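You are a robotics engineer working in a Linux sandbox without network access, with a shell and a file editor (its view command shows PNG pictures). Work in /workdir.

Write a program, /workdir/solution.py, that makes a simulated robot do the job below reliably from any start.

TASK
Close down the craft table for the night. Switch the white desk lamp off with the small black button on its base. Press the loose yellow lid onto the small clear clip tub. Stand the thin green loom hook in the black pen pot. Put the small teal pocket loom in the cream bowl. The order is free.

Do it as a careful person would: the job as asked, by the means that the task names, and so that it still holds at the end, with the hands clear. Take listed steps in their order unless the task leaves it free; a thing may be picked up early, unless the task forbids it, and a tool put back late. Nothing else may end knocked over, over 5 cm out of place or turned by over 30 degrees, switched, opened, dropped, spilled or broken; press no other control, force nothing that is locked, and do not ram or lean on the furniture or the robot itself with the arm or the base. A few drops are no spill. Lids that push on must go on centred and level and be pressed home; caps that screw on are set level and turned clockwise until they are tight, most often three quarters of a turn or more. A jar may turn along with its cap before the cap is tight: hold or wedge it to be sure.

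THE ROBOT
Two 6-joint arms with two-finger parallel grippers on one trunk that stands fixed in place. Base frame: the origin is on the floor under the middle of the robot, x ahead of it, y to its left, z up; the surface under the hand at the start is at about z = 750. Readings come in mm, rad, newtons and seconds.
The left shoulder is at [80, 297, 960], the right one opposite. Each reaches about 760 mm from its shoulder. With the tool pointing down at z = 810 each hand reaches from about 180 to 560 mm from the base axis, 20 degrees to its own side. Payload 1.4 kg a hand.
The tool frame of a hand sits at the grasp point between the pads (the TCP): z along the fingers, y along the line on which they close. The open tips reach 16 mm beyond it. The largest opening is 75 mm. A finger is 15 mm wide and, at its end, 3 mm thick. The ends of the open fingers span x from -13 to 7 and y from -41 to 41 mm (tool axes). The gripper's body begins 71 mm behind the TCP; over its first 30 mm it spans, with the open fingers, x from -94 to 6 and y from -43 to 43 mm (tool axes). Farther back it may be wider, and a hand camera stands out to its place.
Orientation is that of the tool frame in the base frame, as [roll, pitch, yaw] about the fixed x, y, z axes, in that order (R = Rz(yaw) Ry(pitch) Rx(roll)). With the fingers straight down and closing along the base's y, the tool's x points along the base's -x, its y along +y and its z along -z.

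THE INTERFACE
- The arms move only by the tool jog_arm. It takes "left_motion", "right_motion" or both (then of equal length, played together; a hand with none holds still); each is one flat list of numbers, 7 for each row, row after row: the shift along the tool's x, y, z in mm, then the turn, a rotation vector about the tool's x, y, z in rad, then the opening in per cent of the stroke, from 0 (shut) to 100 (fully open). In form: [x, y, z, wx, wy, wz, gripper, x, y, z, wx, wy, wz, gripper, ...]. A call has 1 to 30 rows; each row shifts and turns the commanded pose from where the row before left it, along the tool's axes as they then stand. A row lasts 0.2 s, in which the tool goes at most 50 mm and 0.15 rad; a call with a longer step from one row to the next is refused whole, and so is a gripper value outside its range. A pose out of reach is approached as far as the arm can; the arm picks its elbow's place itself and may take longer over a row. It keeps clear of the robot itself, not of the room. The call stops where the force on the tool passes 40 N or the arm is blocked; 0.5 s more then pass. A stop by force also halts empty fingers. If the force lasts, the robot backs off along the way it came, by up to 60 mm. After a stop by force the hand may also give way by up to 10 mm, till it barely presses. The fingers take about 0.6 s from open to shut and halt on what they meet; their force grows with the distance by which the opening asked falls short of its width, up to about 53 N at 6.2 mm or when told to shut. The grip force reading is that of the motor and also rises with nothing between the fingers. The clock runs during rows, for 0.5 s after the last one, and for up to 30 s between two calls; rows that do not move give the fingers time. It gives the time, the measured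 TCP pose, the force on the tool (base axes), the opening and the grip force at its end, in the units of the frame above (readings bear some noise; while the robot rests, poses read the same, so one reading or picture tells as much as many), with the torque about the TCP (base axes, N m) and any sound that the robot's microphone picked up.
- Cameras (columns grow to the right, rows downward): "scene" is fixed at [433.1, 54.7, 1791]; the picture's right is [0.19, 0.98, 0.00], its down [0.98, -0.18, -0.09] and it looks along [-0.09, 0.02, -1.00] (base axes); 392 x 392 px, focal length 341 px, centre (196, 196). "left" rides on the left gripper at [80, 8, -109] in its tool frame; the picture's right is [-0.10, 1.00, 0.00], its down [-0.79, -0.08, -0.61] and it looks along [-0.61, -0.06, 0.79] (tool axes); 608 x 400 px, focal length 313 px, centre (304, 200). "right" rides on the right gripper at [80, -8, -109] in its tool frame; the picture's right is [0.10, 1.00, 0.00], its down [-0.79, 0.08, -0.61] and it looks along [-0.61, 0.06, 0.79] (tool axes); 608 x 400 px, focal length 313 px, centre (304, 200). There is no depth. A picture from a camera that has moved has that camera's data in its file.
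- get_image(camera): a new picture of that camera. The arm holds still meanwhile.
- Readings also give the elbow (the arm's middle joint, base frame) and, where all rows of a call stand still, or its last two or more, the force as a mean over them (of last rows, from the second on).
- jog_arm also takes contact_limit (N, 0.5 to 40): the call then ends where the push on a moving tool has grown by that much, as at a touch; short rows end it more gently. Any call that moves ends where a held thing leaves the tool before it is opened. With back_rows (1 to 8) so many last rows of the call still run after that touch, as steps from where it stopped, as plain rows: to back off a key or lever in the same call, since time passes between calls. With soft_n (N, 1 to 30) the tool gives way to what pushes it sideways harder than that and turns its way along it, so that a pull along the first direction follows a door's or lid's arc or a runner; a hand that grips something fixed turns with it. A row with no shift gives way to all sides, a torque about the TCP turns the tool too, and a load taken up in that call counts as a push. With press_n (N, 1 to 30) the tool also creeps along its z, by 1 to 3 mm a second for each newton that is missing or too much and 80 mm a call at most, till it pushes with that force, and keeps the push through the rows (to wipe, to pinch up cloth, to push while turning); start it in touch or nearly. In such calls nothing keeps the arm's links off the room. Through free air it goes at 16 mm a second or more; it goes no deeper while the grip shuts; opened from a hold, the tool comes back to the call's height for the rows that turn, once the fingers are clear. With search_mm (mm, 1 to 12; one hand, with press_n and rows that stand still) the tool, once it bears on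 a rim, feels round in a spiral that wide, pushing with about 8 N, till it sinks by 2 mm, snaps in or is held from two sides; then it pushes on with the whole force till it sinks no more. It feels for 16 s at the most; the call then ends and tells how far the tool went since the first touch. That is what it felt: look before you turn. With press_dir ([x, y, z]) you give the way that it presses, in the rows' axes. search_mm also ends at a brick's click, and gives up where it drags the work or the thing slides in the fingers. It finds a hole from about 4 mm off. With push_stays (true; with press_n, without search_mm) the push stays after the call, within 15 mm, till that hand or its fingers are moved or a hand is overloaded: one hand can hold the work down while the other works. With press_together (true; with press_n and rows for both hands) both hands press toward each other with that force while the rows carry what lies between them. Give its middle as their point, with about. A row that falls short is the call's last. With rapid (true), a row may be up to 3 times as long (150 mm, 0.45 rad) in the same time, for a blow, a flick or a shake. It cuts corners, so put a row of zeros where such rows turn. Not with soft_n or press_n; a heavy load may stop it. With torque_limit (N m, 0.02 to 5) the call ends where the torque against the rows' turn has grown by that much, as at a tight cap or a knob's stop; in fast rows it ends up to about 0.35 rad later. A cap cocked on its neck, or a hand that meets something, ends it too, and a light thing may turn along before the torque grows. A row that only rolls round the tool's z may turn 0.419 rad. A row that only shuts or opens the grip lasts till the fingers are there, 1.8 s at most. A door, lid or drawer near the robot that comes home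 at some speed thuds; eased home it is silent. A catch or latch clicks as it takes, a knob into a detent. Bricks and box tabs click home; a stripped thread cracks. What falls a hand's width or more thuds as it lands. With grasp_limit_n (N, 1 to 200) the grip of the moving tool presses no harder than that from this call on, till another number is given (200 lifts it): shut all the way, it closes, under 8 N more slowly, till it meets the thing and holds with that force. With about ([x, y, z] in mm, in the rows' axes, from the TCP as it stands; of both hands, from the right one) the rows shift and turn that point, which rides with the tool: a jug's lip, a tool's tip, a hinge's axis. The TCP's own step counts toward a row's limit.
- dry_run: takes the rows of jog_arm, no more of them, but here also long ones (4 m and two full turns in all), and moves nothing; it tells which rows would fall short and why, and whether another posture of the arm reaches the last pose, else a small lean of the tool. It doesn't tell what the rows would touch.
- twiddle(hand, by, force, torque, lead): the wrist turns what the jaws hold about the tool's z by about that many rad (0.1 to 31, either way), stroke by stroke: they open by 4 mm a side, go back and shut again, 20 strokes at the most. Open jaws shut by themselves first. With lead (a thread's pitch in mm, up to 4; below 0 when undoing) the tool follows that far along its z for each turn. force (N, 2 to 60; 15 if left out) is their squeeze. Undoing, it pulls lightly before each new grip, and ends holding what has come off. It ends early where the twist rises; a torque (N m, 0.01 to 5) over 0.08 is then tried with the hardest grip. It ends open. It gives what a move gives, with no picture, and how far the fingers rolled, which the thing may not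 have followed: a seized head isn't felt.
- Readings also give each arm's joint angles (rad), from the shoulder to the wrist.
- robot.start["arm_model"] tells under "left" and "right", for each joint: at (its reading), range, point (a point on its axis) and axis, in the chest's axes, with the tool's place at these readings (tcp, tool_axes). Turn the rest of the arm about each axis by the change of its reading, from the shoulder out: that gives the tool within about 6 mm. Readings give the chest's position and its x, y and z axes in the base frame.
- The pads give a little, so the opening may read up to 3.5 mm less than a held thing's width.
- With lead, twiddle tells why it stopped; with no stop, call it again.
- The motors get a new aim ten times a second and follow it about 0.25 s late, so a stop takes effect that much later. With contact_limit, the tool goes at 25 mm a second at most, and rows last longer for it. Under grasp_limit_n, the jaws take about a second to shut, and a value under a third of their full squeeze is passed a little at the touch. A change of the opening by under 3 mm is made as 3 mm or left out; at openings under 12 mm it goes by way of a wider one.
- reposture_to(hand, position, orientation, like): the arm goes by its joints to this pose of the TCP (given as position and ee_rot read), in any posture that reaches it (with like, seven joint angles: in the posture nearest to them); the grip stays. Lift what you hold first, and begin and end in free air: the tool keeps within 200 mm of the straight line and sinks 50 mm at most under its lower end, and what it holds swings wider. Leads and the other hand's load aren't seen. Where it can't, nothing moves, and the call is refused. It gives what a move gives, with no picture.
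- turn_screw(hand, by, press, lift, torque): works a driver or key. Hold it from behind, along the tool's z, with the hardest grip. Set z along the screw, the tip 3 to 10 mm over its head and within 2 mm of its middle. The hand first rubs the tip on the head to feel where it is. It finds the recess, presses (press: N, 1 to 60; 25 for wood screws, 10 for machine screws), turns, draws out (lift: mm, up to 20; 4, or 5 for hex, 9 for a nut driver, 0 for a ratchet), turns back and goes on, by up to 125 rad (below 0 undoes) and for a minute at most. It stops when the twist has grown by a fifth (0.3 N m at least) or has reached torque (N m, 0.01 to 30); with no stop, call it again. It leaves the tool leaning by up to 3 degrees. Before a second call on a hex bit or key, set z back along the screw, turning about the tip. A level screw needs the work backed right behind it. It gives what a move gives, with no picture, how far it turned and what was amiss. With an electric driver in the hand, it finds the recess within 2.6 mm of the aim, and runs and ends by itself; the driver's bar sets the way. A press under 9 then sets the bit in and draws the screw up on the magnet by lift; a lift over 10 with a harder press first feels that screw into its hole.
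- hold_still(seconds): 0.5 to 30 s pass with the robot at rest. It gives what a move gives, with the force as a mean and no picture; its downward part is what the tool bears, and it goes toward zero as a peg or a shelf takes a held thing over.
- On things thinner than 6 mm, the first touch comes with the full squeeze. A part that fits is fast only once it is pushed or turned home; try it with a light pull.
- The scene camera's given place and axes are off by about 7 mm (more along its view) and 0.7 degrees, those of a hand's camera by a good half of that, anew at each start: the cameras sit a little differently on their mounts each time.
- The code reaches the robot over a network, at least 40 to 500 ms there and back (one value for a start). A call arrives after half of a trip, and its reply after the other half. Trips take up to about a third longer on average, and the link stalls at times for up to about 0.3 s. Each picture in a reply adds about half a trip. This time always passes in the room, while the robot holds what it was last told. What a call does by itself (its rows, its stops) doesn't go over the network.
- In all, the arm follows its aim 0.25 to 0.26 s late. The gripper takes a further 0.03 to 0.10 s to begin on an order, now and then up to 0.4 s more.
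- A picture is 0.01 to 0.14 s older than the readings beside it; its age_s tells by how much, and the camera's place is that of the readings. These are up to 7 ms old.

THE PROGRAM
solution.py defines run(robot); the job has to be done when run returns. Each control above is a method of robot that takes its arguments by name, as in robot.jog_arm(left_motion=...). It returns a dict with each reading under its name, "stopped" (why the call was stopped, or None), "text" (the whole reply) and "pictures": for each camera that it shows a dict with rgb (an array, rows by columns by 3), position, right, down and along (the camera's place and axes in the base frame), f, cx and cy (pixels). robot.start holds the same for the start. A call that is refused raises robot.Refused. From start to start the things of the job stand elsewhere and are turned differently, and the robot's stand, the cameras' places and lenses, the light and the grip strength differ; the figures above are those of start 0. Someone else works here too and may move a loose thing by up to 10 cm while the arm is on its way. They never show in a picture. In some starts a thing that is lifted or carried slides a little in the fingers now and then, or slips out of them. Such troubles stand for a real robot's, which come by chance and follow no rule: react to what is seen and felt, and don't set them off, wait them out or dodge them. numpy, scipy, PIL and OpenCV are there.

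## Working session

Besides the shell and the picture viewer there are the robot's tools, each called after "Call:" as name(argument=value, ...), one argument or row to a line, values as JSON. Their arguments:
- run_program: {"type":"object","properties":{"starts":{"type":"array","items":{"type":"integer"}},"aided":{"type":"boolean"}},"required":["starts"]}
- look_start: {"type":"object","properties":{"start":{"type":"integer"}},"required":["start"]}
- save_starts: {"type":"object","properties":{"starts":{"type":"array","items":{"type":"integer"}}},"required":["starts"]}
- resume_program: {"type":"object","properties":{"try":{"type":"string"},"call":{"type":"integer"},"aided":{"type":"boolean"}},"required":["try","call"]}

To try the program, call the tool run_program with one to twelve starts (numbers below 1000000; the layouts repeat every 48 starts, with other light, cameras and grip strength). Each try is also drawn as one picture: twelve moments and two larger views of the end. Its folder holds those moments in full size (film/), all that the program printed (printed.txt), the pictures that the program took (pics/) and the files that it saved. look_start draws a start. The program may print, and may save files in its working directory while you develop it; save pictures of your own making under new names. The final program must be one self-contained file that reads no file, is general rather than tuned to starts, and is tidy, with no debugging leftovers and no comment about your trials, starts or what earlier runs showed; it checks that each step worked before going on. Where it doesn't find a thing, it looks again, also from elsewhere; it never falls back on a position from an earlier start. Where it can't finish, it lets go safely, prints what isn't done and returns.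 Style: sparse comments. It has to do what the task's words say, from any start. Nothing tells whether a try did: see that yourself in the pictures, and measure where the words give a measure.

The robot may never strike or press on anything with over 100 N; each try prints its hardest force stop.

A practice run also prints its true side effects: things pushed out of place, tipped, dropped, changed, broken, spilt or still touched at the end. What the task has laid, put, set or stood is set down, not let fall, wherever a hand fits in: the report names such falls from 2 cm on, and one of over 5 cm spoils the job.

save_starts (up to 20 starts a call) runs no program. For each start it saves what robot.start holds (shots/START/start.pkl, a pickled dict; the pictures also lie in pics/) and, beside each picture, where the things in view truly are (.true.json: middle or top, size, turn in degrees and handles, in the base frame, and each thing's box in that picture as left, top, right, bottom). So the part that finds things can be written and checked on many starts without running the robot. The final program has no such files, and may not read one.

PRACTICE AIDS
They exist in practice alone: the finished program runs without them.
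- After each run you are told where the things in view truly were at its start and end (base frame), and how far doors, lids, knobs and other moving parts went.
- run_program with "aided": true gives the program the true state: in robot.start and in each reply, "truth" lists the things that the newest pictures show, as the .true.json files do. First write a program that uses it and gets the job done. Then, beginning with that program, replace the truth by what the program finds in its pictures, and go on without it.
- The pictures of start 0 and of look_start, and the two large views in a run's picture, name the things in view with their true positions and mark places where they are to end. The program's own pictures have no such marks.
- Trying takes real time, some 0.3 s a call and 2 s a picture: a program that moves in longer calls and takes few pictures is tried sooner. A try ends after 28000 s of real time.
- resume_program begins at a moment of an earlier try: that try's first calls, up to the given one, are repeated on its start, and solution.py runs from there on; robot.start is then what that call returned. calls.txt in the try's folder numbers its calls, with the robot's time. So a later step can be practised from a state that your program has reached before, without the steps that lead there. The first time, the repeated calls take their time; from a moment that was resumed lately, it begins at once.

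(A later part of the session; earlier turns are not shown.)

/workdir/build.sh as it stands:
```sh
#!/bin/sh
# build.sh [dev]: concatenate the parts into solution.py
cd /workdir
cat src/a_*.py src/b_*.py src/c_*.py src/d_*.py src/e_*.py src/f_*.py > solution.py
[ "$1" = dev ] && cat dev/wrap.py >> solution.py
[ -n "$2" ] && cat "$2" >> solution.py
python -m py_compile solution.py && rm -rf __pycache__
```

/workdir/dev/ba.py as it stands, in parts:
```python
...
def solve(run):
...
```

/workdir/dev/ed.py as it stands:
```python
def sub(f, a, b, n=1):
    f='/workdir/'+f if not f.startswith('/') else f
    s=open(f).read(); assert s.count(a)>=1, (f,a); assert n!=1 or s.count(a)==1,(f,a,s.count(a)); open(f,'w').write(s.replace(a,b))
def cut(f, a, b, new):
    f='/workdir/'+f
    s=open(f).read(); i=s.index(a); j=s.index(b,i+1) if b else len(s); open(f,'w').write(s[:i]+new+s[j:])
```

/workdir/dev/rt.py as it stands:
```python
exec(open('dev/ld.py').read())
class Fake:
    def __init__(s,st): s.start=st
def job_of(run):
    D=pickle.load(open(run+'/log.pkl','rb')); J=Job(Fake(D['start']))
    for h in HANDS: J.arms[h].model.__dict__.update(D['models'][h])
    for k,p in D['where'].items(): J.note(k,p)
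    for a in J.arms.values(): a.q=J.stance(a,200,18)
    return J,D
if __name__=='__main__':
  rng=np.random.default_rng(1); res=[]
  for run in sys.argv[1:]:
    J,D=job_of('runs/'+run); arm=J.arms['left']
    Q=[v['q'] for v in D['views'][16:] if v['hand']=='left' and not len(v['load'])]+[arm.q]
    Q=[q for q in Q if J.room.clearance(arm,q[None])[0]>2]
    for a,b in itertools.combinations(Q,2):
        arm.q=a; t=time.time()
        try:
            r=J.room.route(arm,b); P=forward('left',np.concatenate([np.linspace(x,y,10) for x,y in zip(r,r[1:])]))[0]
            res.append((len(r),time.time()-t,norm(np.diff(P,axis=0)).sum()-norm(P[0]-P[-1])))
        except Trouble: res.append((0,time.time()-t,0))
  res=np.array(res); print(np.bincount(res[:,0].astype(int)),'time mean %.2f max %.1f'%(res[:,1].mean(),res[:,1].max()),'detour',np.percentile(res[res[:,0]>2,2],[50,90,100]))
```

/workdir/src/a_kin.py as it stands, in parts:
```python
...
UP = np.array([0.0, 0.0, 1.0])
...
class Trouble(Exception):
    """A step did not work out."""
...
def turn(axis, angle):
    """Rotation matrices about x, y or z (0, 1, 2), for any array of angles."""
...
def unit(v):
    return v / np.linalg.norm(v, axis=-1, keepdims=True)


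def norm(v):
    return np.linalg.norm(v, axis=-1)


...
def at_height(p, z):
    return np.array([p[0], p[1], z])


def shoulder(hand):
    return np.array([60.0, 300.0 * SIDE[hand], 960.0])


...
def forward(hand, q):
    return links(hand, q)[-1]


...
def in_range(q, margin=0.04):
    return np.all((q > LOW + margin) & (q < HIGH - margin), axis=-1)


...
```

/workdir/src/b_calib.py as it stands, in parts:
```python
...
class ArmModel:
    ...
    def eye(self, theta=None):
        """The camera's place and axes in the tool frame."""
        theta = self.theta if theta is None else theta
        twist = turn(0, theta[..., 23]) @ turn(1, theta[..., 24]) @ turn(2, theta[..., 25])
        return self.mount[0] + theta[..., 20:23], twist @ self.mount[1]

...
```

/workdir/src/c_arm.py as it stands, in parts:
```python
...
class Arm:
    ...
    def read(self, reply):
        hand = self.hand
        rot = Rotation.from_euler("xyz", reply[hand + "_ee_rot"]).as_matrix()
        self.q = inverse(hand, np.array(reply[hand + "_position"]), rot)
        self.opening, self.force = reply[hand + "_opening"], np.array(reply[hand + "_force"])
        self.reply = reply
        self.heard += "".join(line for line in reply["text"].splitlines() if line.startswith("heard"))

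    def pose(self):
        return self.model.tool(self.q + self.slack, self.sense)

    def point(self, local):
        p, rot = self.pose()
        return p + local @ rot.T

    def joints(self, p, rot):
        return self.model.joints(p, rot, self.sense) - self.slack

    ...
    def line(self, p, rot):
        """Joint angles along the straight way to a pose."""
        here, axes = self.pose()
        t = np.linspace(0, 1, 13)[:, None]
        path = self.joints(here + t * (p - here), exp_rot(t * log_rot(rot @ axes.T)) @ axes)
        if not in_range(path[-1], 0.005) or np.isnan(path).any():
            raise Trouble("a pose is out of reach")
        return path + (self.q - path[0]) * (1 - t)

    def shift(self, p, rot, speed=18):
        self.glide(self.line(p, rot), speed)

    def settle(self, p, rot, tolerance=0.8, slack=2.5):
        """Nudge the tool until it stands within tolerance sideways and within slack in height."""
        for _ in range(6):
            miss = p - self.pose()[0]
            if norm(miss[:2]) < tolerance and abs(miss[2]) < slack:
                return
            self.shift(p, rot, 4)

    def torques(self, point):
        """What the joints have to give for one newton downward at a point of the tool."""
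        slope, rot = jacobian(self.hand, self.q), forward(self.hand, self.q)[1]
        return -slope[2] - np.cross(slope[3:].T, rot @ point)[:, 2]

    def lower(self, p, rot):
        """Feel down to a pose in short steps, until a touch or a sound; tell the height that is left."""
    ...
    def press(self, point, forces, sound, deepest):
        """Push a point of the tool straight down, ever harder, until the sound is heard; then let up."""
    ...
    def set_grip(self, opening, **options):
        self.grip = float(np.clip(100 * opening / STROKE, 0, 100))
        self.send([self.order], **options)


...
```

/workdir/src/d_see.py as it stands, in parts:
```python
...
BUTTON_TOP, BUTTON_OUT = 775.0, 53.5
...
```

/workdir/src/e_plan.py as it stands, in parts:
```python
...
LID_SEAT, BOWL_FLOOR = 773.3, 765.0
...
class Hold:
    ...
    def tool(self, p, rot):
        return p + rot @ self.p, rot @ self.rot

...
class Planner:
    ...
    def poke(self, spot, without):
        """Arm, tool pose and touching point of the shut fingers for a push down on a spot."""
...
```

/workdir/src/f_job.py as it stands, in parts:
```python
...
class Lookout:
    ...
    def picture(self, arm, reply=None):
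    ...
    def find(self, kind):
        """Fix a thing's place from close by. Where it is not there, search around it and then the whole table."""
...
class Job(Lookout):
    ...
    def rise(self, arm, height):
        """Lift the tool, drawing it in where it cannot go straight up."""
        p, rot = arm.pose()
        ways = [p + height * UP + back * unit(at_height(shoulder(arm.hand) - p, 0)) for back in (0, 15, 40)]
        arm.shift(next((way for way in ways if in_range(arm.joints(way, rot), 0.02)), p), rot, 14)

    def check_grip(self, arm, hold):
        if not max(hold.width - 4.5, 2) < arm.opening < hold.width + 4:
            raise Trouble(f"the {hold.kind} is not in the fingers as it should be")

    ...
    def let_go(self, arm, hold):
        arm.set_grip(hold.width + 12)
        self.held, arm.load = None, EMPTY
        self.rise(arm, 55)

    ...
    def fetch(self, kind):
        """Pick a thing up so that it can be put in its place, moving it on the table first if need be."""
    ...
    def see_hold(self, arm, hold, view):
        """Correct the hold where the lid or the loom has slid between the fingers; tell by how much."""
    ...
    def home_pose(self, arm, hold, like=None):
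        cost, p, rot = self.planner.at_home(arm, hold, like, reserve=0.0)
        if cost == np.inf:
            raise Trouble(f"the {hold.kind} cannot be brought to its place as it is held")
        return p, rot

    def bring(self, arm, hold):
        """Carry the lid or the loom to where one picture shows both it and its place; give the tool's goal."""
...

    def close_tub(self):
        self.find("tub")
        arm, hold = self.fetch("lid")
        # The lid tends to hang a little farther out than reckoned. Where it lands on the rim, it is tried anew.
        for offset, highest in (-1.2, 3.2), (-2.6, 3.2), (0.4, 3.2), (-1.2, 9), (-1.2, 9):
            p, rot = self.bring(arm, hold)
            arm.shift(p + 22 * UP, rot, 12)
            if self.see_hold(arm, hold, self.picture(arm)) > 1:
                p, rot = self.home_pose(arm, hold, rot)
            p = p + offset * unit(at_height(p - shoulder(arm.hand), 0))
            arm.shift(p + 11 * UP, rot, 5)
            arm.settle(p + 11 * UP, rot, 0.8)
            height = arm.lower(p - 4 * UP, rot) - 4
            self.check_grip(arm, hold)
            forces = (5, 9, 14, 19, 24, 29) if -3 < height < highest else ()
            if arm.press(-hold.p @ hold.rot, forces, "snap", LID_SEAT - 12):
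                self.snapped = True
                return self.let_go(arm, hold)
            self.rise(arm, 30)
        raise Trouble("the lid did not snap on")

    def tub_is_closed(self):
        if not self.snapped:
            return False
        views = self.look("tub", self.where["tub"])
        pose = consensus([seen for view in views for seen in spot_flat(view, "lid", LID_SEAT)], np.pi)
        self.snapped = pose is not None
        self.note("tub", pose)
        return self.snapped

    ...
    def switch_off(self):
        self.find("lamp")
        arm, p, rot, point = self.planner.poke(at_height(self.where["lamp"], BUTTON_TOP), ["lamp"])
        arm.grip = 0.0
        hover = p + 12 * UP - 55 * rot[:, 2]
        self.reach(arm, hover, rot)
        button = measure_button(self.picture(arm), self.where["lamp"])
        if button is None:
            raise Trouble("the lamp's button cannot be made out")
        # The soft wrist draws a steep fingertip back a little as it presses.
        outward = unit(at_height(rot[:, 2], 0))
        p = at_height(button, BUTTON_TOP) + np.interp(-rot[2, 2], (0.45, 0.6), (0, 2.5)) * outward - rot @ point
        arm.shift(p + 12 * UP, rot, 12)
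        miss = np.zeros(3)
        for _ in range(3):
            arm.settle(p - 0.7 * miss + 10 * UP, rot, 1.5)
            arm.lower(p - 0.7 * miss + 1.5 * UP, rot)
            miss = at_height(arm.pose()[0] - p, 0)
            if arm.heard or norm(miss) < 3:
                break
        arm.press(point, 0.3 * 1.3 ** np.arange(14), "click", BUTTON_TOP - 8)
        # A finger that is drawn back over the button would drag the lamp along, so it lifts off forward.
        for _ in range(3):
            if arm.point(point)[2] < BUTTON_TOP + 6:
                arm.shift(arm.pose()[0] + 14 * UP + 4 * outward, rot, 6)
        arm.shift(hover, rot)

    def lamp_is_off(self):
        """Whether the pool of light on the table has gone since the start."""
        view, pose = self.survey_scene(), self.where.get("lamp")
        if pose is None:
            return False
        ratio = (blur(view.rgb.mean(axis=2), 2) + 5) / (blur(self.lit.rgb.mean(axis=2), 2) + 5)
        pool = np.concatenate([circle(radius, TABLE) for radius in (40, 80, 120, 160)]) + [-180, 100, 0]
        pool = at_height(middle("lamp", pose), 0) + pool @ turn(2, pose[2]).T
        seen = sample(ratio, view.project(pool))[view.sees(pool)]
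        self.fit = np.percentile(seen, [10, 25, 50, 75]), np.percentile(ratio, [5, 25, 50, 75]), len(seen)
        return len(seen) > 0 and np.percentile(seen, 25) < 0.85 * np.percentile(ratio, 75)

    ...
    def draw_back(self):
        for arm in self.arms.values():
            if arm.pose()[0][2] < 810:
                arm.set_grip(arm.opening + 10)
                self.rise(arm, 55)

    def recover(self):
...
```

```bash
cd /workdir && cat dev/ed.py && cat > /tmp/e.py <<'EOF'
exec(open('dev/ed.py').read())
sub('src/c_arm.py','''        """Joint angles along the straight way to a pose."""
        here, axes = self.pose()
        t = np.linspace(0, 1, 13)[:, None]
''','''        """Joint angles along the straight way to a pose; given no axes, the joints move least and the tool may turn."""
        here, axes = self.pose()
        t = np.linspace(0, 1, 13)[:, None]
        if rot is None:
            slope = 1e3 * (self.model.tool(self.q + self.slack + 1e-3 * np.eye(6), self.sense)[0] - here)
            return self.q + t * (slope @ np.linalg.solve(slope.T @ slope + 150 ** 2 * np.eye(3), p - here))
''')
sub('src/f_job.py','''        """Lift the tool, drawing it in where it cannot go straight up."""
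        p, rot = arm.pose()
        ways = [p + height * UP + back * unit(at_height(shoulder(arm.hand) - p, 0)) for back in (0, 15, 40)]
        arm.shift(next((way for way in ways if in_range(arm.joints(way, rot), 0.02)), p), rot, 14)
''','''        """Lift the tool, letting it turn where it cannot go up as it is."""
        p, rot = arm.pose()
        arm.shift(p + height * UP, rot if in_range(arm.joints(p + height * UP, rot), 0.02) else None, 14)
''')
sub('src/f_job.py','''        arm.shift(p + 12 * UP, rot, 12)
        miss = np.zeros(3)
        for _ in range(3):
            arm.settle(p - 0.7 * miss + 10 * UP, rot, 1.5)
            arm.lower(p - 0.7 * miss + 1.5 * UP, rot)
            miss = at_height(arm.pose()[0] - p, 0)
            if arm.heard or norm(miss) < 3:
                break
        arm.press(point, 0.3 * 1.3 ** np.arange(14), "click", BUTTON_TOP - 8)
        # A finger that is drawn back over the button would drag the lamp along, so it lifts off forward.
        for _ in range(3):
            if arm.point(point)[2] < BUTTON_TOP + 6:
                arm.shift(arm.pose()[0] + 14 * UP + 4 * outward, rot, 6)
        arm.shift(hover, rot)
''','''        miss = np.zeros(3)
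        for _ in range(3):
            arm.shift(p - 0.7 * miss + 15 * UP, rot, 12)
            arm.lower(p - 0.7 * miss + 1.5 * UP, None)
            miss = at_height(arm.pose()[0] - p, 0)
            if arm.heard or norm(miss) < 3:
                arm.press(point, 0.3 * 1.3 ** np.arange(14), "click", BUTTON_TOP - 8)
            self.lift_off(arm)
            if arm.heard or norm(miss) < 3:
                break
        arm.shift(hover, rot)
''')
EOF
sed -n 1,144p src/a_kin.py | grep -n "def \|^[A-Z]" 
```

```text
def sub(f, a, b, n=1):
    f='/workdir/'+f if not f.startswith('/') else f
    s=open(f).read(); assert s.count(a)>=1, (f,a); assert n!=1 or s.count(a)==1,(f,a,s.count(a)); open(f,'w').write(s.replace(a,b))
def cut(f, a, b, new):
    f='/workdir/'+f
    s=open(f).read(); i=s.index(a); j=s.index(b,i+1) if b else len(s); open(f,'w').write(s[:i]+new+s[j:])
3:Lengths are in mm, angles in rad. The arms are calibrated on the spot from the grain of the
15:TABLE = 750.0
16:HANDS = ("left", "right")
17:SIDE = {"left": 1, "right": -1}
18:OTHER = {"left": "right", "right": "left"}
19:UP = np.array([0.0, 0.0, 1.0])
20:DEG = np.pi / 180
29:JOINTS = [0, 1, 3, 4, 5, 6]
30:LOW = np.array([-2.583, -1.536, 0.035, -1.536, 0.035, -2.059])
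31:HIGH = np.array([3.019, 2.059, 3.054, 1.536, 3.107, 2.059])
32:FLANGE = np.array([[0.0, 0, 1], [0, 1, 0], [-1, 0, 0]])
33:WRIST_TO_TCP = np.array([44.0, 0, 166.4])
34:STROKE = 75.0
37:def turn(axis, angle):
48:def exp_rot(v):
52:def log_rot(m):
56:def apply(m, v):
60:def unit(v):
64:def norm(v):
68:def heading(angle):
72:def bearing(v):
76:def wrap(angle):
80:def at_height(p, z):
84:def shoulder(hand):
88:def aim(yaw, tilt=0.0, roll=0.0):
93:def links(hand, q):
104:def forward(hand, q):
108:def inverse(hand, p, rot):
127:def burden(q):
135:def in_range(q, margin=0.04):
139:def jacobian(hand, q):
```

```bash
cd /workdir && cat > /tmp/e.py <<'EOF'
exec(open('dev/ed.py').read())
sub('src/c_arm.py','''        """Joint angles along the straight way to a pose."""
        here, axes = self.pose()
        t = np.linspace(0, 1, 13)[:, None]
''','''        """Joint angles along the straight way to a pose; given no axes, the tool may turn to spare the joints."""
        here, axes = self.pose()
        t = np.linspace(0, 1, 13)[:, None]
        if rot is None:
            slope = 1e3 * (self.model.tool(self.q + self.slack + 1e-3 * np.eye(6), self.sense)[0] - here)
            return self.q + t * (slope @ np.linalg.solve(slope.T @ slope + 150 ** 2 * np.eye(3), p - here))
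''')
sub('src/f_job.py','''        """Lift the tool, drawing it in where it cannot go straight up."""
        p, rot = arm.pose()
        ways = [p + height * UP + back * unit(at_height(shoulder(arm.hand) - p, 0)) for back in (0, 15, 40)]
        arm.shift(next((way for way in ways if in_range(arm.joints(way, rot), 0.02)), p), rot, 14)
''','''        """Lift the tool, letting it turn where the arm is nearly straight or at a joint's end."""
        p, rot = arm.pose()
        q = arm.joints(p + height * UP, rot)
        arm.shift(p + height * UP, rot if in_range(q, 0.02) and q[2] > 0.6 else None, 14)
''')
cut('src/f_job.py','''        arm.shift(p + 12 * UP, rot, 12)
        miss = np.zeros(3)''','''    def lamp_is_off''','''        miss = np.zeros(3)
        for _ in range(3):
            arm.shift(p - 0.7 * miss + 15 * UP, rot, 12)
            arm.lower(p - 0.7 * miss + 1.5 * UP, None)
            miss = at_height(arm.pose()[0] - p, 0)
            if norm(miss) < 3.5:
                arm.press(point, 0.3 * 1.3 ** np.arange(14), "click", BUTTON_TOP - 8)
            # A finger that is drawn back over the button would drag the lamp along, so it lifts off forward.
            for _ in range(4):
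                if arm.point(point)[2] < BUTTON_TOP + 7:
                    arm.shift(arm.pose()[0] + 14 * UP + 6 * outward, None, 6)
            if arm.heard:
                break
        arm.shift(hover, rot)

''')
sub('src/f_job.py','''                arm.set_grip(arm.opening + 10)
                self.rise(arm, 55)
''','''                arm.set_grip(arm.opening + 10 * (arm.opening > 2))
                self.rise(arm, 55)
''')
cut('src/f_job.py','''    def close_tub(self):''','''    def tub_is_closed''','''    def seat_lid(self, arm, hold, p, rot):
        """Press the lid on: lightly while it may rest on the tub's rim, and harder once it has slid off that."""
        arm.shift(p + 11 * UP, rot, 5)
        arm.settle(p + 11 * UP, rot, 0.8)
        arm.lower(p - 4 * UP, rot)
        self.check_grip(arm, hold)
        for highest, forces in (9, (5, 9, 14)), (3.2, (14, 19, 24, 29)):
            if -3 < arm.pose()[0][2] - p[2] < highest and arm.press(-hold.p @ hold.rot, forces, "snap", LID_SEAT - 12):
                return True
        return False

    def close_tub(self):
        self.find("tub")
        arm, hold = self.fetch("lid")
        for outward in -0.5, -2.2, 1.2, -0.5:
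            p, rot = self.bring(arm, hold)
            arm.shift(p + 22 * UP, rot, 12)
            if self.see_hold(arm, hold, self.picture(arm)) > 1:
                p, rot = self.home_pose(arm, hold, rot)
            self.snapped = self.seat_lid(arm, hold, p + outward * unit(at_height(p - shoulder(arm.hand), 0)), rot)
            if self.snapped:
                return self.let_go(arm, hold)
            self.rise(arm, 30)
        raise Trouble("the lid did not snap on")

''')
EOF
python /tmp/e.py && ./build.sh dev && cat > /tmp/t.py <<'EOF'
exec(open('dev/rt.py').read().split("if __name__")[0])
for run in ['030_start67','030_start75','030_start50','030_start51','029_start0','029_start22','026_start7']:
    J,D=job_of('runs/'+run)
    arm,p,rot,point=J.planner.poke(at_height(J.where['lamp'],BUTTON_TOP),['lamp'])
    arm.q=arm.joints(p,rot); out=unit(at_height(rot[:,2],0))
    T=arm.torques(point)
    path=arm.line(p+14*UP+6*out,None); d=path[-1]-arm.q
    e=arm.model.tool(path[-1])[0]-p
    d2=arm.line(p-2*UP,None)[-1]-arm.q; e2=arm.model.tool(arm.q+d2)[0]-p
    d3=arm.line(p+out,None)[-1]-arm.q; e3=arm.model.tool(arm.q+d3)[0]-p
    print(run,arm.hand,'tilt %.0f'%np.degrees(np.arccos(-rot[2,2])),'q2 %.2f'%arm.q[2],'lift mm by joint',-T*d,'out %.1f up %.1f'%(e@out,e[2]),'| down',1e3*d2,'%.1f %.1f'%(e2@out,e2[2]),'| out gain %.2f'%(e3@out))
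EOF
OPENBLAS_NUM_THREADS=1 python /tmp/t.py
```

```text
030_start67 right tilt 70 q2 0.44 lift mm by joint [-0.   8.1  5.   1.4  0.   0. ] out 4.1 up 14.2 | down [ 0.   2.1  0.5  0.1  0.  -0. ] -0.4 -1.8 | out gain 0.18
030_start75 left tilt 65 q2 0.90 lift mm by joint [ 0.   7.9  5.1  1.2 -0.   0. ] out 4.9 up 13.9 | down [ 0.1  2.7 -0.3 -0.   0.8 -0. ] -0.4 -1.8 | out gain 0.38
030_start50 left tilt 55 q2 0.86 lift mm by joint [ 0.   8.2  4.9  1.3 -0.   0. ] out 5.2 up 13.9 | down [-0.1  2.9 -0.2 -0.6 -0.7 -0.1] -0.4 -1.8 | out gain 0.48
030_start51 left tilt 60 q2 0.93 lift mm by joint [-0.   8.1  4.9  1.2 -0.   0. ] out 5.1 up 13.9 | down [-0.1  2.8 -0.3 -0.3 -0.8 -0.1] -0.4 -1.8 | out gain 0.44
029_start0 left tilt 50 q2 1.00 lift mm by joint [ 0.   9.2  4.   0.7 -0.  -0. ] out 5.7 up 13.6 | down [ 0.   3.2 -0.3 -1.1  0.   0. ] -0.3 -1.8 | out gain 0.63
029_start22 left tilt 50 q2 0.86 lift mm by joint [ 0.   9.   4.1  0.8 -0.   0. ] out 5.6 up 13.7 | down [ 0.   3.1 -0.1 -1.2  0.  -0. ] -0.3 -1.8 | out gain 0.61
026_start7 right tilt 55 q2 0.90 lift mm by joint [0.  8.8 4.3 0.9 0.  0. ] out 5.5 up 13.7 | down [ 0.   3.1 -0.2 -1.  -0.   0. ] -0.3 -1.8 | out gain 0.58
```

Call:
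run_program(
  starts=[67,115,123,126,81,55],
)

```text
start 67: the program ran to its end; ended at 351 s after 196 calls; force stops 0; side effects: none; picture: runs/031_start67/film.png
truly, at the start (base frame, mm): desk lamp switch middle [770.0, -17.0, 772.0], slid to -0.0 (shut 0.0, open 2.0); clip tub middle [471.0, 21.0, 765.0], turned -135.0 degrees; spare loom hook middle [315.0, 170.0, 753.0], turned -1.0 degrees; pen pot top [240.0, -72.0, 754.0], turned 93.0 degrees; pocket loom middle [375.0, -166.0, 761.0], turned 83.0 degrees; sorting bowl top [362.0, -341.0, 757.0], turned 94.0 degrees; pencil middle [269.0, -86.0, 839.0], turned 156.0 degrees; pen middle [239.0, -44.0, 825.0], turned -85.0 degrees; pen middle [216.0, -87.0, 825.0], turned 29.0 degrees; marker pen middle [239.0, -89.0, 821.0], turned -160.0 degrees; pen middle [263.0, -55.0, 825.0], turned -147.0 degrees; pencil middle [211.0, -58.0, 839.0], turned -26.0 degrees; pen pot middle [240.0, -72.0, 799.0], turned 93.0 degrees; sorting bowl middle [362.0, -341.0, 769.0], turned 94.0 degrees; lid middle [590.0, 50.0, 755.0], turned -90.0 degrees
truly, at the end (base frame, mm): desk lamp switch middle [770.0, -17.0, 772.0], slid to -0.0 (shut 0.0, open 2.0); clip tub middle [472.0, 21.0, 765.0], turned -136.0 degrees; spare loom hook middle [246.0, -55.0, 813.0], turned -107.0 degrees; pen pot top [240.0, -72.0, 754.0], turned 93.0 degrees; pocket loom middle [363.0, -342.0, 776.0], turned -15.0 degrees; sorting bowl top [362.0, -341.0, 757.0], turned 94.0 degrees; sorting bowl middle [362.0, -341.0, 769.0], turned 94.0 degrees; pencil middle [269.0, -86.0, 839.0], turned 156.0 degrees; pen middle [216.0, -87.0, 825.0], turned 29.0 degrees; marker pen middle [239.0, -89.0, 821.0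], turned -160.0 degrees; pencil middle [211.0, -58.0, 839.0], turned -26.0 degrees; pen middle [263.0, -55.0, 825.0], turned -147.0 degrees; pen pot middle [240.0, -72.0, 799.0], turned 93.0 degrees; pen middle [239.0, -44.0, 825.0], turned -84.0 degrees; loom hook middle [588.0, -542.0, 753.0], turned 48.0 degrees
truly, parts that move: desk lamp switch slides from 0 (shut) to 2 (open) mm: -0 at the start, -0 to 0.5 on the way, -0 at the end; band drawer slides from 0 (shut) to 280 (open) mm: 0 at the start, 0 to 0 on the way, 0 at the end
All done.

start 115: the program ran to its end; ended at 358 s after 194 calls; force stops 0; side effects: desk lamp tipped; desk lamp was pushed out of place; picture: runs/031_start115/film.png
truly, at the start (base frame, mm): desk lamp switch middle [770.0, -17.0, 772.0], slid to -0.0 (shut 0.0, open 2.0); clip tub middle [471.0, 21.0, 765.0], turned -135.0 degrees; spare loom hook middle [315.0, 170.0, 753.0], turned -1.0 degrees; pocket loom middle [375.0, -166.0, 761.0], turned 83.0 degrees; sorting bowl top [362.0, -341.0, 757.0], turned 94.0 degrees; pencil middle [269.0, -86.0, 839.0], turned 156.0 degrees; marker pen middle [239.0, -89.0, 821.0], turned -160.0 degrees; pen middle [263.0, -55.0, 825.0], turned -147.0 degrees; pen middle [239.0, -44.0, 825.0], turned -85.0 degrees; pencil middle [211.0, -58.0, 839.0], turned -26.0 degrees; sorting bowl middle [362.0, -341.0, 769.0], turned 94.0 degrees; pen pot middle [240.0, -72.0, 799.0], turned 93.0 degrees; lid middle [590.0, 50.0, 755.0], turned -90.0 degrees
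truly, at the end (base frame, mm): clip tub middle [471.0, 17.0, 765.0], turned -134.0 degrees; spare loom hook middle [246.0, -56.0, 813.0], turned -111.0 degrees; pocket loom middle [363.0, -340.0, 776.0], turned -15.0 degrees; sorting bowl top [361.0, -341.0, 757.0], turned 93.0 degrees; sorting bowl middle [361.0, -341.0, 769.0], turned 93.0 degrees; pencil middle [269.0, -86.0, 839.0], turned 156.0 degrees; pen middle [216.0, -87.0, 825.0], turned 29.0 degrees; marker pen middle [239.0, -89.0, 821.0], turned -160.0 degrees; pencil middle [211.0, -58.0, 839.0], turned -26.0 degrees; pen middle [263.0, -55.0, 825.0], turned -147.0 degrees; pen pot middle [240.0, -72.0, 799.0], turned 93.0 degrees; pen middle [239.0, -44.0, 825.0], turned -81.0 degrees; loom hook middle [588.0, -542.0, 753.0], turned 48.0 degrees
truly, parts that move: desk lamp switch slides from 0 (shut) to 2 (open) mm: -0 at the start, -0 to 2 on the way, -0 at the end; band drawer slides from 0 (shut) to 280 (open) mm: 0 at the start, 0 to 0 on the way, 0 at the end
All done.

start 123: the program ran to its end; ended at 412 s after 193 calls; force stops 0; side effects: none; picture: runs/031_start123/film.png
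truly, at the start (base frame, mm): desk lamp switch middle [770.0, 183.0, 772.0], slid to -0.0 (shut 0.0, open 2.0); clip tub middle [488.0, 369.0, 765.0], turned -146.0 degrees; spare loom hook middle [286.0, 207.0, 753.0], turned -76.0 degrees; pen pot top [276.0, 3.0, 754.0], turned -160.0 degrees; pocket loom middle [396.0, 26.0, 761.0], turned 138.0 degrees; sorting bowl top [377.0, -137.0, 757.0], turned 112.0 degrees; pencil middle [271.0, -29.0, 839.0], turned 81.0 degrees; pencil middle [281.0, 34.0, 839.0], turned -97.0 degrees; pen middle [249.0, -6.0, 825.0], turned 22.0 degrees; pen middle [297.0, -16.0, 825.0], turned 136.0 degrees; pen middle [253.0, 20.0, 825.0], turned -40.0 degrees; marker pen middle [292.0, 7.0, 821.0], turned -53.0 degrees; pen pot middle [276.0, 3.0, 799.0], turned -160.0 degrees; sorting bowl middle [377.0, -137.0, 769.0], turned 112.0 degrees; lid middle [590.0, 250.0, 755.0], turned -90.0 degrees
truly, at the end (base frame, mm): desk lamp switch middle [770.0, 183.0, 772.0], slid to -0.0 (shut 0.0, open 2.0); spare loom hook middle [281.0, -5.0, 816.0], turned 158.0 degrees; pen pot top [276.0, 3.0, 754.0], turned -160.0 degrees; pocket loom middle [376.0, -137.0, 776.0], turned -166.0 degrees; sorting bowl top [377.0, -137.0, 757.0], turned 112.0 degrees; kitchen scale middle [350.0, -550.0, 759.0], turned -90.0 degrees; kitchen scale tare button middle [264.0, -605.0, 769.0], slid to -0.0 (shut 0.0, open 2.0); lid middle [491.0, 369.0, 778.0], turned -87.0 degrees; sorting bowl middle [377.0, -137.0, 769.0], turned 112.0 degrees; pencil middle [281.0, 34.0, 839.0], turned -97.0 degrees; pencil middle [271.0, -29.0, 839.0], turned 81.0 degrees; pen middle [253.0, 20.0, 825.0], turned -40.0 degrees; pen middle [297.0, -16.0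, 825.0], turned 136.0 degrees; pen middle [249.0, -6.0, 825.0], turned 22.0 degrees; marker pen middle [292.0, 7.0, 821.0], turned -58.0 degrees; pen pot middle [276.0, 3.0, 799.0], turned -160.0 degrees
truly, parts that move: desk lamp switch slides from 0 (shut) to 2 (open) mm: -0 at the start, -0 to 1 on the way, -0 at the end; band drawer slides from 0 (shut) to 280 (open) mm: 0 at the start, 0 to 0 on the way, 0 at the end; kitchen scale tare button slides from 0 (shut) to 2 (open) mm: -0 at the start, -0 to -0 on the way, -0 at the end
All done.

start 126: the program ran to its end; ended at 359 s after 166 calls; force stops 0; side effects: none; picture: runs/031_start126/film.png
truly, at the start (base frame, mm): desk lamp switch middle [720.0, 134.0, 772.0], slid to -0.0 (shut 0.0, open 2.0); clip tub middle [468.0, 314.0, 765.0], turned 133.0 degrees; spare loom hook middle [239.0, 208.0, 753.0], turned -148.0 degrees; pen pot top [286.0, 75.0, 754.0], turned 2.0 degrees; pocket loom middle [340.0, -40.0, 761.0], turned 31.0 degrees; sorting bowl top [465.0, -133.0, 757.0], turned -6.0 degrees; pencil middle [272.0, 47.0, 839.0], turned 64.0 degrees; pencil middle [301.0, 103.0, 839.0], turned -117.0 degrees; pen middle [302.0, 51.0, 825.0], turned 122.0 degrees; pen middle [272.0, 99.0, 825.0], turned -62.0 degrees; pen middle [314.0, 75.0, 825.0], turned -176.0 degrees; marker pen middle [269.0, 77.0, 821.0], turned 109.0 degrees; pen pot middle [286.0, 75.0, 799.0], turned 2.0 degrees; sorting bowl middle [465.0, -133.0, 769.0], turned -6.0 degrees; lid middle [540.0, 200.0, 755.0], turned -90.0 degrees; desk lamp middle [714.0, 219.0, 978.0], turned -143.0 degrees
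truly, at the end (base frame, mm): desk lamp switch middle [720.0, 134.0, 772.0], slid to -0.0 (shut 0.0, open 2.0); clip tub middle [471.0, 314.0, 765.0], turned 133.0 degrees; spare loom hook middle [307.0, 69.0, 815.0], turned 164.0 degrees; pen pot top [286.0, 75.0, 754.0], turned 2.0 degrees; pocket loom middle [465.0, -132.0, 776.0], turned 17.0 degrees; sorting bowl top [465.0, -133.0, 757.0], turned -6.0 degrees; pencil middle [301.0, 103.0, 839.0], turned -117.0 degrees; pen middle [272.0, 99.0, 825.0], turned -62.0 degrees; lid middle [471.0, 314.0, 778.0], turned -82.0 degrees; kitchen scale middle [300.0, -600.0, 759.0], turned -90.0 degrees; marker pen middle [269.0, 77.0, 821.0], turned 109.0 degrees; pen middle [314.0, 76.0, 825.0], turned -171.0 degrees; pencil middle [272.0, 47.0, 839.0], turned 64.0 degrees; pen pot middle [286.0, 75.0, 799.0], turned 2.0 degrees; loom hook middle [538.0, -392.0, 753.0], turned 48.0 degrees; pen middle [302.0, 51.0, 825.0], turned 122.0 degrees
truly, parts that move: desk lamp switch slides from 0 (shut) to 2 (open) mm: -0 at the start, -0 to 0.9 on the way, -0 at the end
All done.

start 81: the program ran to its end; ended at 396 s after 194 calls; force stops 0; side effects: none; picture: runs/031_start81/film.png
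truly, at the start (base frame, mm): desk lamp switch middle [745.0, -273.0, 772.0], slid to -0.0 (shut 0.0, open 2.0); clip tub middle [657.0, 22.0, 765.0], turned 53.0 degrees; spare loom hook middle [457.0, 171.0, 753.0], turned -99.0 degrees; pen pot top [344.0, 37.0, 754.0], turned 98.0 degrees; pocket loom middle [575.0, -122.0, 761.0], turned -141.0 degrees; sorting bowl top [425.0, -121.0, 757.0], turned -134.0 degrees; pencil middle [314.0, 49.0, 839.0], turned -21.0 degrees; pen middle [341.0, 65.0, 825.0], turned -80.0 degrees; pen middle [321.0, 20.0, 825.0], turned 34.0 degrees; pencil middle [373.0, 25.0, 839.0], turned 160.0 degrees; pen middle [366.0, 55.0, 825.0], turned -142.0 degrees; marker pen middle [344.0, 20.0, 821.0], turned -155.0 degrees; pen pot middle [344.0, 37.0, 799.0], turned 98.0 degrees; loom hook middle [245.0, -516.0, 753.0], turned 3.0 degrees; blue band on the pegs middle [357.0, -556.0, 767.0]; pink band woven into the fishtail middle [357.0, -556.0, 761.0]
truly, at the end (base frame, mm): desk lamp switch middle [745.0, -273.0, 772.0], slid to -0.0 (shut 0.0, open 2.0); clip tub middle [657.0, 23.0, 765.0], turned 52.0 degrees; spare loom hook middle [353.0, 29.0, 810.0], turned 120.0 degrees; pen pot top [344.0, 37.0, 754.0], turned 98.0 degrees; pocket loom middle [428.0, -119.0, 776.0], turned -151.0 degrees; sorting bowl top [427.0, -119.0, 757.0], turned -134.0 degrees; loom hook middle [245.0, -516.0, 753.0], turned 3.0 degrees; blue band on the pegs middle [357.0, -556.0, 767.0]; pink band woven into the fishtail middle [357.0, -556.0, 761.0]; unfinished fishtail bracelet middle [328.0, -569.0, 754.0]; peg loom middle [444.0, -490.0, 761.0], turned 36.0 degrees; pen middle [341.0, 65.0, 825.0], turned -80.0 degrees; pencil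 middle [314.0, 49.0, 839.0], turned -21.0 degrees; pen middle [366.0, 55.0, 825.0], turned -142.0 degrees; loose pink loom band middle [163.0, -625.0, 751.0]; loose pink loom band middle [149.0, -625.0, 752.0]
truly, parts that move: desk lamp switch slides from 0 (shut) to 2 (open) mm: -0 at the start, -0 to 0.3 on the way, -0 at the end; band drawer slides from 0 (shut) to 280 (open) mm: 0 at the start, 0 to 0 on the way, 0 at the end
All done.

start 55: the program ran to its end; ended at 318 s after 177 calls; force stops 0; side effects: none; picture: runs/031_start55/film.png
truly, at the start (base frame, mm): desk lamp switch middle [745.0, -344.0, 772.0], slid to -0.0 (shut 0.0, open 2.0); clip tub middle [658.0, -60.0, 765.0], turned -131.0 degrees; spare loom hook middle [450.0, -30.0, 753.0], turned -36.0 degrees; pen pot top [255.0, -108.0, 754.0], turned -134.0 degrees; pocket loom middle [542.0, -155.0, 761.0], turned 88.0 degrees; sorting bowl top [396.0, -91.0, 757.0], turned -137.0 degrees; pencil middle [246.0, -78.0, 839.0], turned -72.0 degrees; pen middle [227.0, -102.0, 825.0], turned -14.0 degrees; marker pen middle [268.0, -98.0, 821.0], turned -28.0 degrees; pen middle [282.0, -116.0, 825.0], turned 162.0 degrees; pencil middle [264.0, -139.0, 839.0], turned 107.0 degrees; pen middle [235.0, -128.0, 825.0], turned 48.0 degrees; pen pot middle [255.0, -108.0, 799.0], turned -134.0 degrees; sorting bowl middle [396.0, -91.0, 769.0], turned -137.0 degrees; band drawer middle [404.0, -150.0, 651.0], slid to 0.0 (shut 0.0, open 280.0); peg loom middle [444.0, -561.0, 761.0], turned 36.0 degrees
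truly, at the end (base frame, mm): desk lamp switch middle [745.0, -344.0, 772.0], slid to -0.0 (shut 0.0, open 2.0); clip tub middle [658.0, -60.0, 765.0], turned -130.0 degrees; spare loom hook middle [251.0, -110.0, 817.0], turned -151.0 degrees; pen pot top [255.0, -108.0, 754.0], turned -134.0 degrees; pocket loom middle [396.0, -90.0, 776.0], turned 45.0 degrees; sorting bowl top [396.0, -90.0, 757.0], turned -137.0 degrees; pencil middle [264.0, -139.0, 839.0], turned 107.0 degrees; pen middle [235.0, -128.0, 825.0], turned 48.0 degrees; pen middle [282.0, -116.0, 825.0], turned 162.0 degrees; pen middle [227.0, -102.0, 825.0], turned -14.0 degrees; marker pen middle [268.0, -98.0, 821.0], turned -30.0 degrees; pencil middle [246.0, -78.0, 839.0], turned -72.0 degrees; pen pot middle [255.0, -108.0, 799.0], turned -134.0 degrees; loom hook middle [245.0, -587.0, 753.0], turned 3.0 degrees; blue band on the pegs middle [357.0, -627.0, 767.0]; peg loom middle [444.0, -561.0, 761.0], turned 36.0 degrees
truly, parts that move: desk lamp switch slides from 0 (shut) to 2 (open) mm: -0 at the start, -0 to 1 on the way, -0 at the end; band drawer slides from 0 (shut) to 280 (open) mm: 0 at the start, 0 to 0 on the way, 0 at the end
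All done.
```

```bash
cd /workdir && awk '/^switch_off/,/^close_tub/' runs/031_start115/log.txt | cut -c1-160 | head -60; awk '/^switch_off/,/^lamp_is_off/' runs/031_start67/log.txt | cut -c1-160 | tail -22
```

```text
switch_off() #32
 find(lamp) #32
  inspect(lamp, [824.89  -7.3 ]) #32
   look(lamp, [824.89  -7.3 ], []) #32
    mv#33 r t86 [710.9 -87.2 868.9] F [-12.2  -4.9   0.3] o74.9 g0 lag [  4   8   8 -22   3  -7]
    pic 16 right ties 5 slack [ 0.3  0.  -0.1 -0.2 -0.1  0.2]
    => [view] 12.5s
   measure([view], lamp, [824.89  -7.3 ]) #34
    => [772.77 -13.19   0.09] 0.1s
   => True 12.7s
 poke([772.77 -13.19 775.  ], [lamp]) #34
  => [right, [759.14 -14.85 783.17], R(z=[ 0.93  0.11 -0.34]), [ 0.   -2.98 15.7 ]] 0.0s
 mv#35 r t94 [722.4 -44.6 849.2] F [0.3 0.2 1.1] o0.0 g43 lag [ -4  12  10 -12   5   7]
 mv#36 r t96 [708.8 -19.  816.9] F [-0.4  0.5  2.3] o0.0 g43 lag [  3  13  14 -15   7   5]
 pic 17 right ties 0 slack [0. 0. 0. 0. 0. 0.]
 measure_button(view, [772.77 -13.19   0.09]) #37
  => [771.26 -10.15   0.09] 0.0s
 mv#38 r t98 [756.1 -11.7 795.2] F [ 1.7  1.6 -0.5] o0.0 g42 lag [-3 11 -3  7 -4 -3]
 lower(right, [757.62 -11.81 784.67], None) #38
  mv#39 r t99 [756.1 -11.6 794.3] F [-7.6 -2.9  3. ] o0.0 g43 lag [-4 11  1 -6 -3 -2]
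  mv#40 r t100 [757.1 -12.6 794.2] F [ 3.8  2.2 -0.5] o0.0 g43 lag [ -3   9   7 -12  -2   0]
  mv#41 r t101 [756.8 -12.  793.5] F [-5.5 -3.1  2.6] o0.0 g43 lag [ -2  10   8 -13  -5   0]
  mv#42 r t102 [756.7 -12.8 790.4] F [-3.6 -1.3  3.8] o0.0 g43 lag [ -1   5  15 -17  -3   0]
  mv#43 r t103 [755.6 -11.  790.1] F [-6.6 -2.8  3.2] o0.0 g43 lag [ -2  11   7 -15  -6   0]
  mv#44 r t104 [756.5 -13.1 788.5] F [-6.2 -1.4  2.4] o0.0 g44 lag [ -3   8   9 -11   0   2]
  mv#45 r t105 [755.6 -12.3 785.7] F [-3.2 -1.1  2.1] o0.0 g42 lag [ -1   7   8 -11  -2   3]
  mv#46 r t106 [755.7 -12.7 785.7] F [-4.4 -2.3  3. ] o0.0 g43 lag [-2 11  1 -7 -2  4]
  mv#47 r t107 [755.7 -12.9 784.7] F [-5.6 -2.4  2.3] o0.0 g44 lag [ -1  10   4 -12  -2   0]
  => -0.01 7.1s
 press(right, [ 0.   -2.98 15.7 ], arr(14,), click, 767.00) #47
  mv#48 r t108 [755.1 -11.9 781.5] F [-14.7  -5.9   5.9] o0.0 g43 lag [ -3   2  21 -15  -3  -1]
  mv#49 r t109 [756.2 -11.7 780.3] F [-9.2 -4.1  3.8] o0.0 g43 lag [ -1  -4  36 -10  -2  -1]
  mv#50 r t110 [757.5 -11.  780.5] F [-4.  -1.2  1.8] o0.0 g43 lag [ -1  -4  42 -12  -2  -3]
  mv#51 r t111 [758.  -10.6 780.2] F [-7.3 -2.4  4.5] o0.0 g43 lag [-1  5 29 -4 -2 -2]
  mv#52 r t112 [758.5 -10.5 779.6] F [-6.2 -2.9  3.8] o0.0 g43 lag [-1  6 30  3 -2 -3]
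  mv#53 r t112 [759.5 -10.1 779.5] F [-3.7 -0.3  4.1] o0.0 g43 lag [-1 -1 51  0  0 -5]
  mv#54 r t113 [759.3  -8.9 778.8] F [6.1 1.9 0. ] o0.0 g44 lag [-2  9 37 16  0 -6] >> None ['heard: click']
  mv#55 r t114 [761.2 -10.7 779.8] F [ 4.4  1.9 -2.3] o0.0 g43 lag [  2 -11  45 -25  -1  -1]
  => True 6.3s
 mv#56 r t116 [767.5  -8.6 809.9] F [-8.8 -3.   4.9] o0.0 g43 lag [  -4  -21   77 -100    3    0]
 mv#57 r t117 [707.5 -16.1 811.4] F [ 2.8  2.6 -1.7] o0.0 g43 lag [-4 -8 12 18 17 -8] >> None ['heard: click']
lamp_is_off() #57
 survey_scene() #57
  park_both() #57
   mv#58 r t122 [ 251.7 -356.5  995.2] F [3.  0.  0.9] o0.0 g43 lag [-8 -9  6  7 -2 -9]
  => view 5.7s
 FIT [[0.51 0.53 0.57 0.63], [0.53 0.87 0.99 1.01], 192]
 => True 5.7s
close_tub() #59
  mv#40 r t100 [759.3 -12.7 794. ] F [-0.4 -0.3  1.1] o0.0 g43 lag [-2 13  1 -5 -4 -4]
  mv#41 r t100 [758.9 -13.4 791.7] F [-6.5 -2.9  2.7] o0.0 g43 lag [-2 15 -3 -7 -3 -4]
  mv#42 r t102 [759.1 -13.2 789.3] F [-8.9 -4.5  2.8] o0.0 g43 lag [  0   5  13 -19  -5  -3]
  mv#43 r t102 [758.6 -11.6 788.5] F [-6.3 -2.   3.9] o0.0 g43 lag [  0   2  21 -21  -2  -1]
  mv#44 r t103 [759.2 -12.6 788.8] F [-6.1 -1.1  2.6] o0.0 g43 lag [ -3   5  17 -14   3  -2]
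  mv#45 r t104 [759.1 -12.7 788.3] F [-3.2 -1.4  2.7] o0.0 g43 lag [ -3   8  15 -13   4  -2]
  mv#46 r t105 [758.6 -12.9 786.3] F [-3.7 -1.5  2.9] o0.0 g43 lag [ -3  10  10 -10   4  -2]
  mv#47 r t106 [758.8 -13.5 783.5] F [0.2 0.  0.3] o0.0 g43 lag [ -3   1  22 -15   5   1]
  => -1.16 6.1s
 press(right, [ 0.   -2.98 15.7 ], arr(14,), click, 767.00) #47
  mv#48 r t107 [758.5 -13.8 782.7] F [-3.  -2.2  1.9] o0.0 g43 lag [-3  5 21 -8  1  0]
  mv#49 r t108 [757.9 -13.3 781.7] F [ 5.5  2.6 -2.4] o0.0 g43 lag [-4  6 19 -1  4 -1]
  mv#50 r t109 [757.8 -13.5 781.6] F [ 6.9  2.9 -0.4] o0.0 g43 lag [-2  8 19  3  6 -2]
  mv#51 r t109 [758.  -14.3 780.5] F [-9.4 -2.5  4.5] o0.0 g43 lag [-2  4 31 -4  3 -6]
  mv#52 r t110 [758.  -14.8 780.2] F [-6.6 -2.1  3.5] o0.0 g43 lag [-2 11 22 12  3 -3]
  mv#53 r t111 [758.4 -15.1 780.7] F [5.  2.6 0.2] o0.0 g43 lag [-3 11 32 11  2 -5]
  mv#54 r t112 [758.5 -15.7 779.3] F [-10.2  -3.6   5.3] o0.0 g43 lag [-3 10 38 14  1 -8] >> None ['heard: click']
  mv#55 r t112 [759.2 -14.6 781.4] F [ 0.8  0.6 -0.3] o0.0 g43 lag [ -4  -2  33 -17   4  -5]
  => True 6.0s
 mv#56 r t114 [764.1 -15.2 798.6] F [ 7.9  2.5 -3.9] o0.0 g42 lag [ -2 -24  18 -19   5   2]
 mv#57 r t116 [709.4 -22.6 811.6] F [ 8.5  3.6 -4.4] o0.0 g44 lag [  4 -21  15  -3   3  -5]
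lamp_is_off() #57
```

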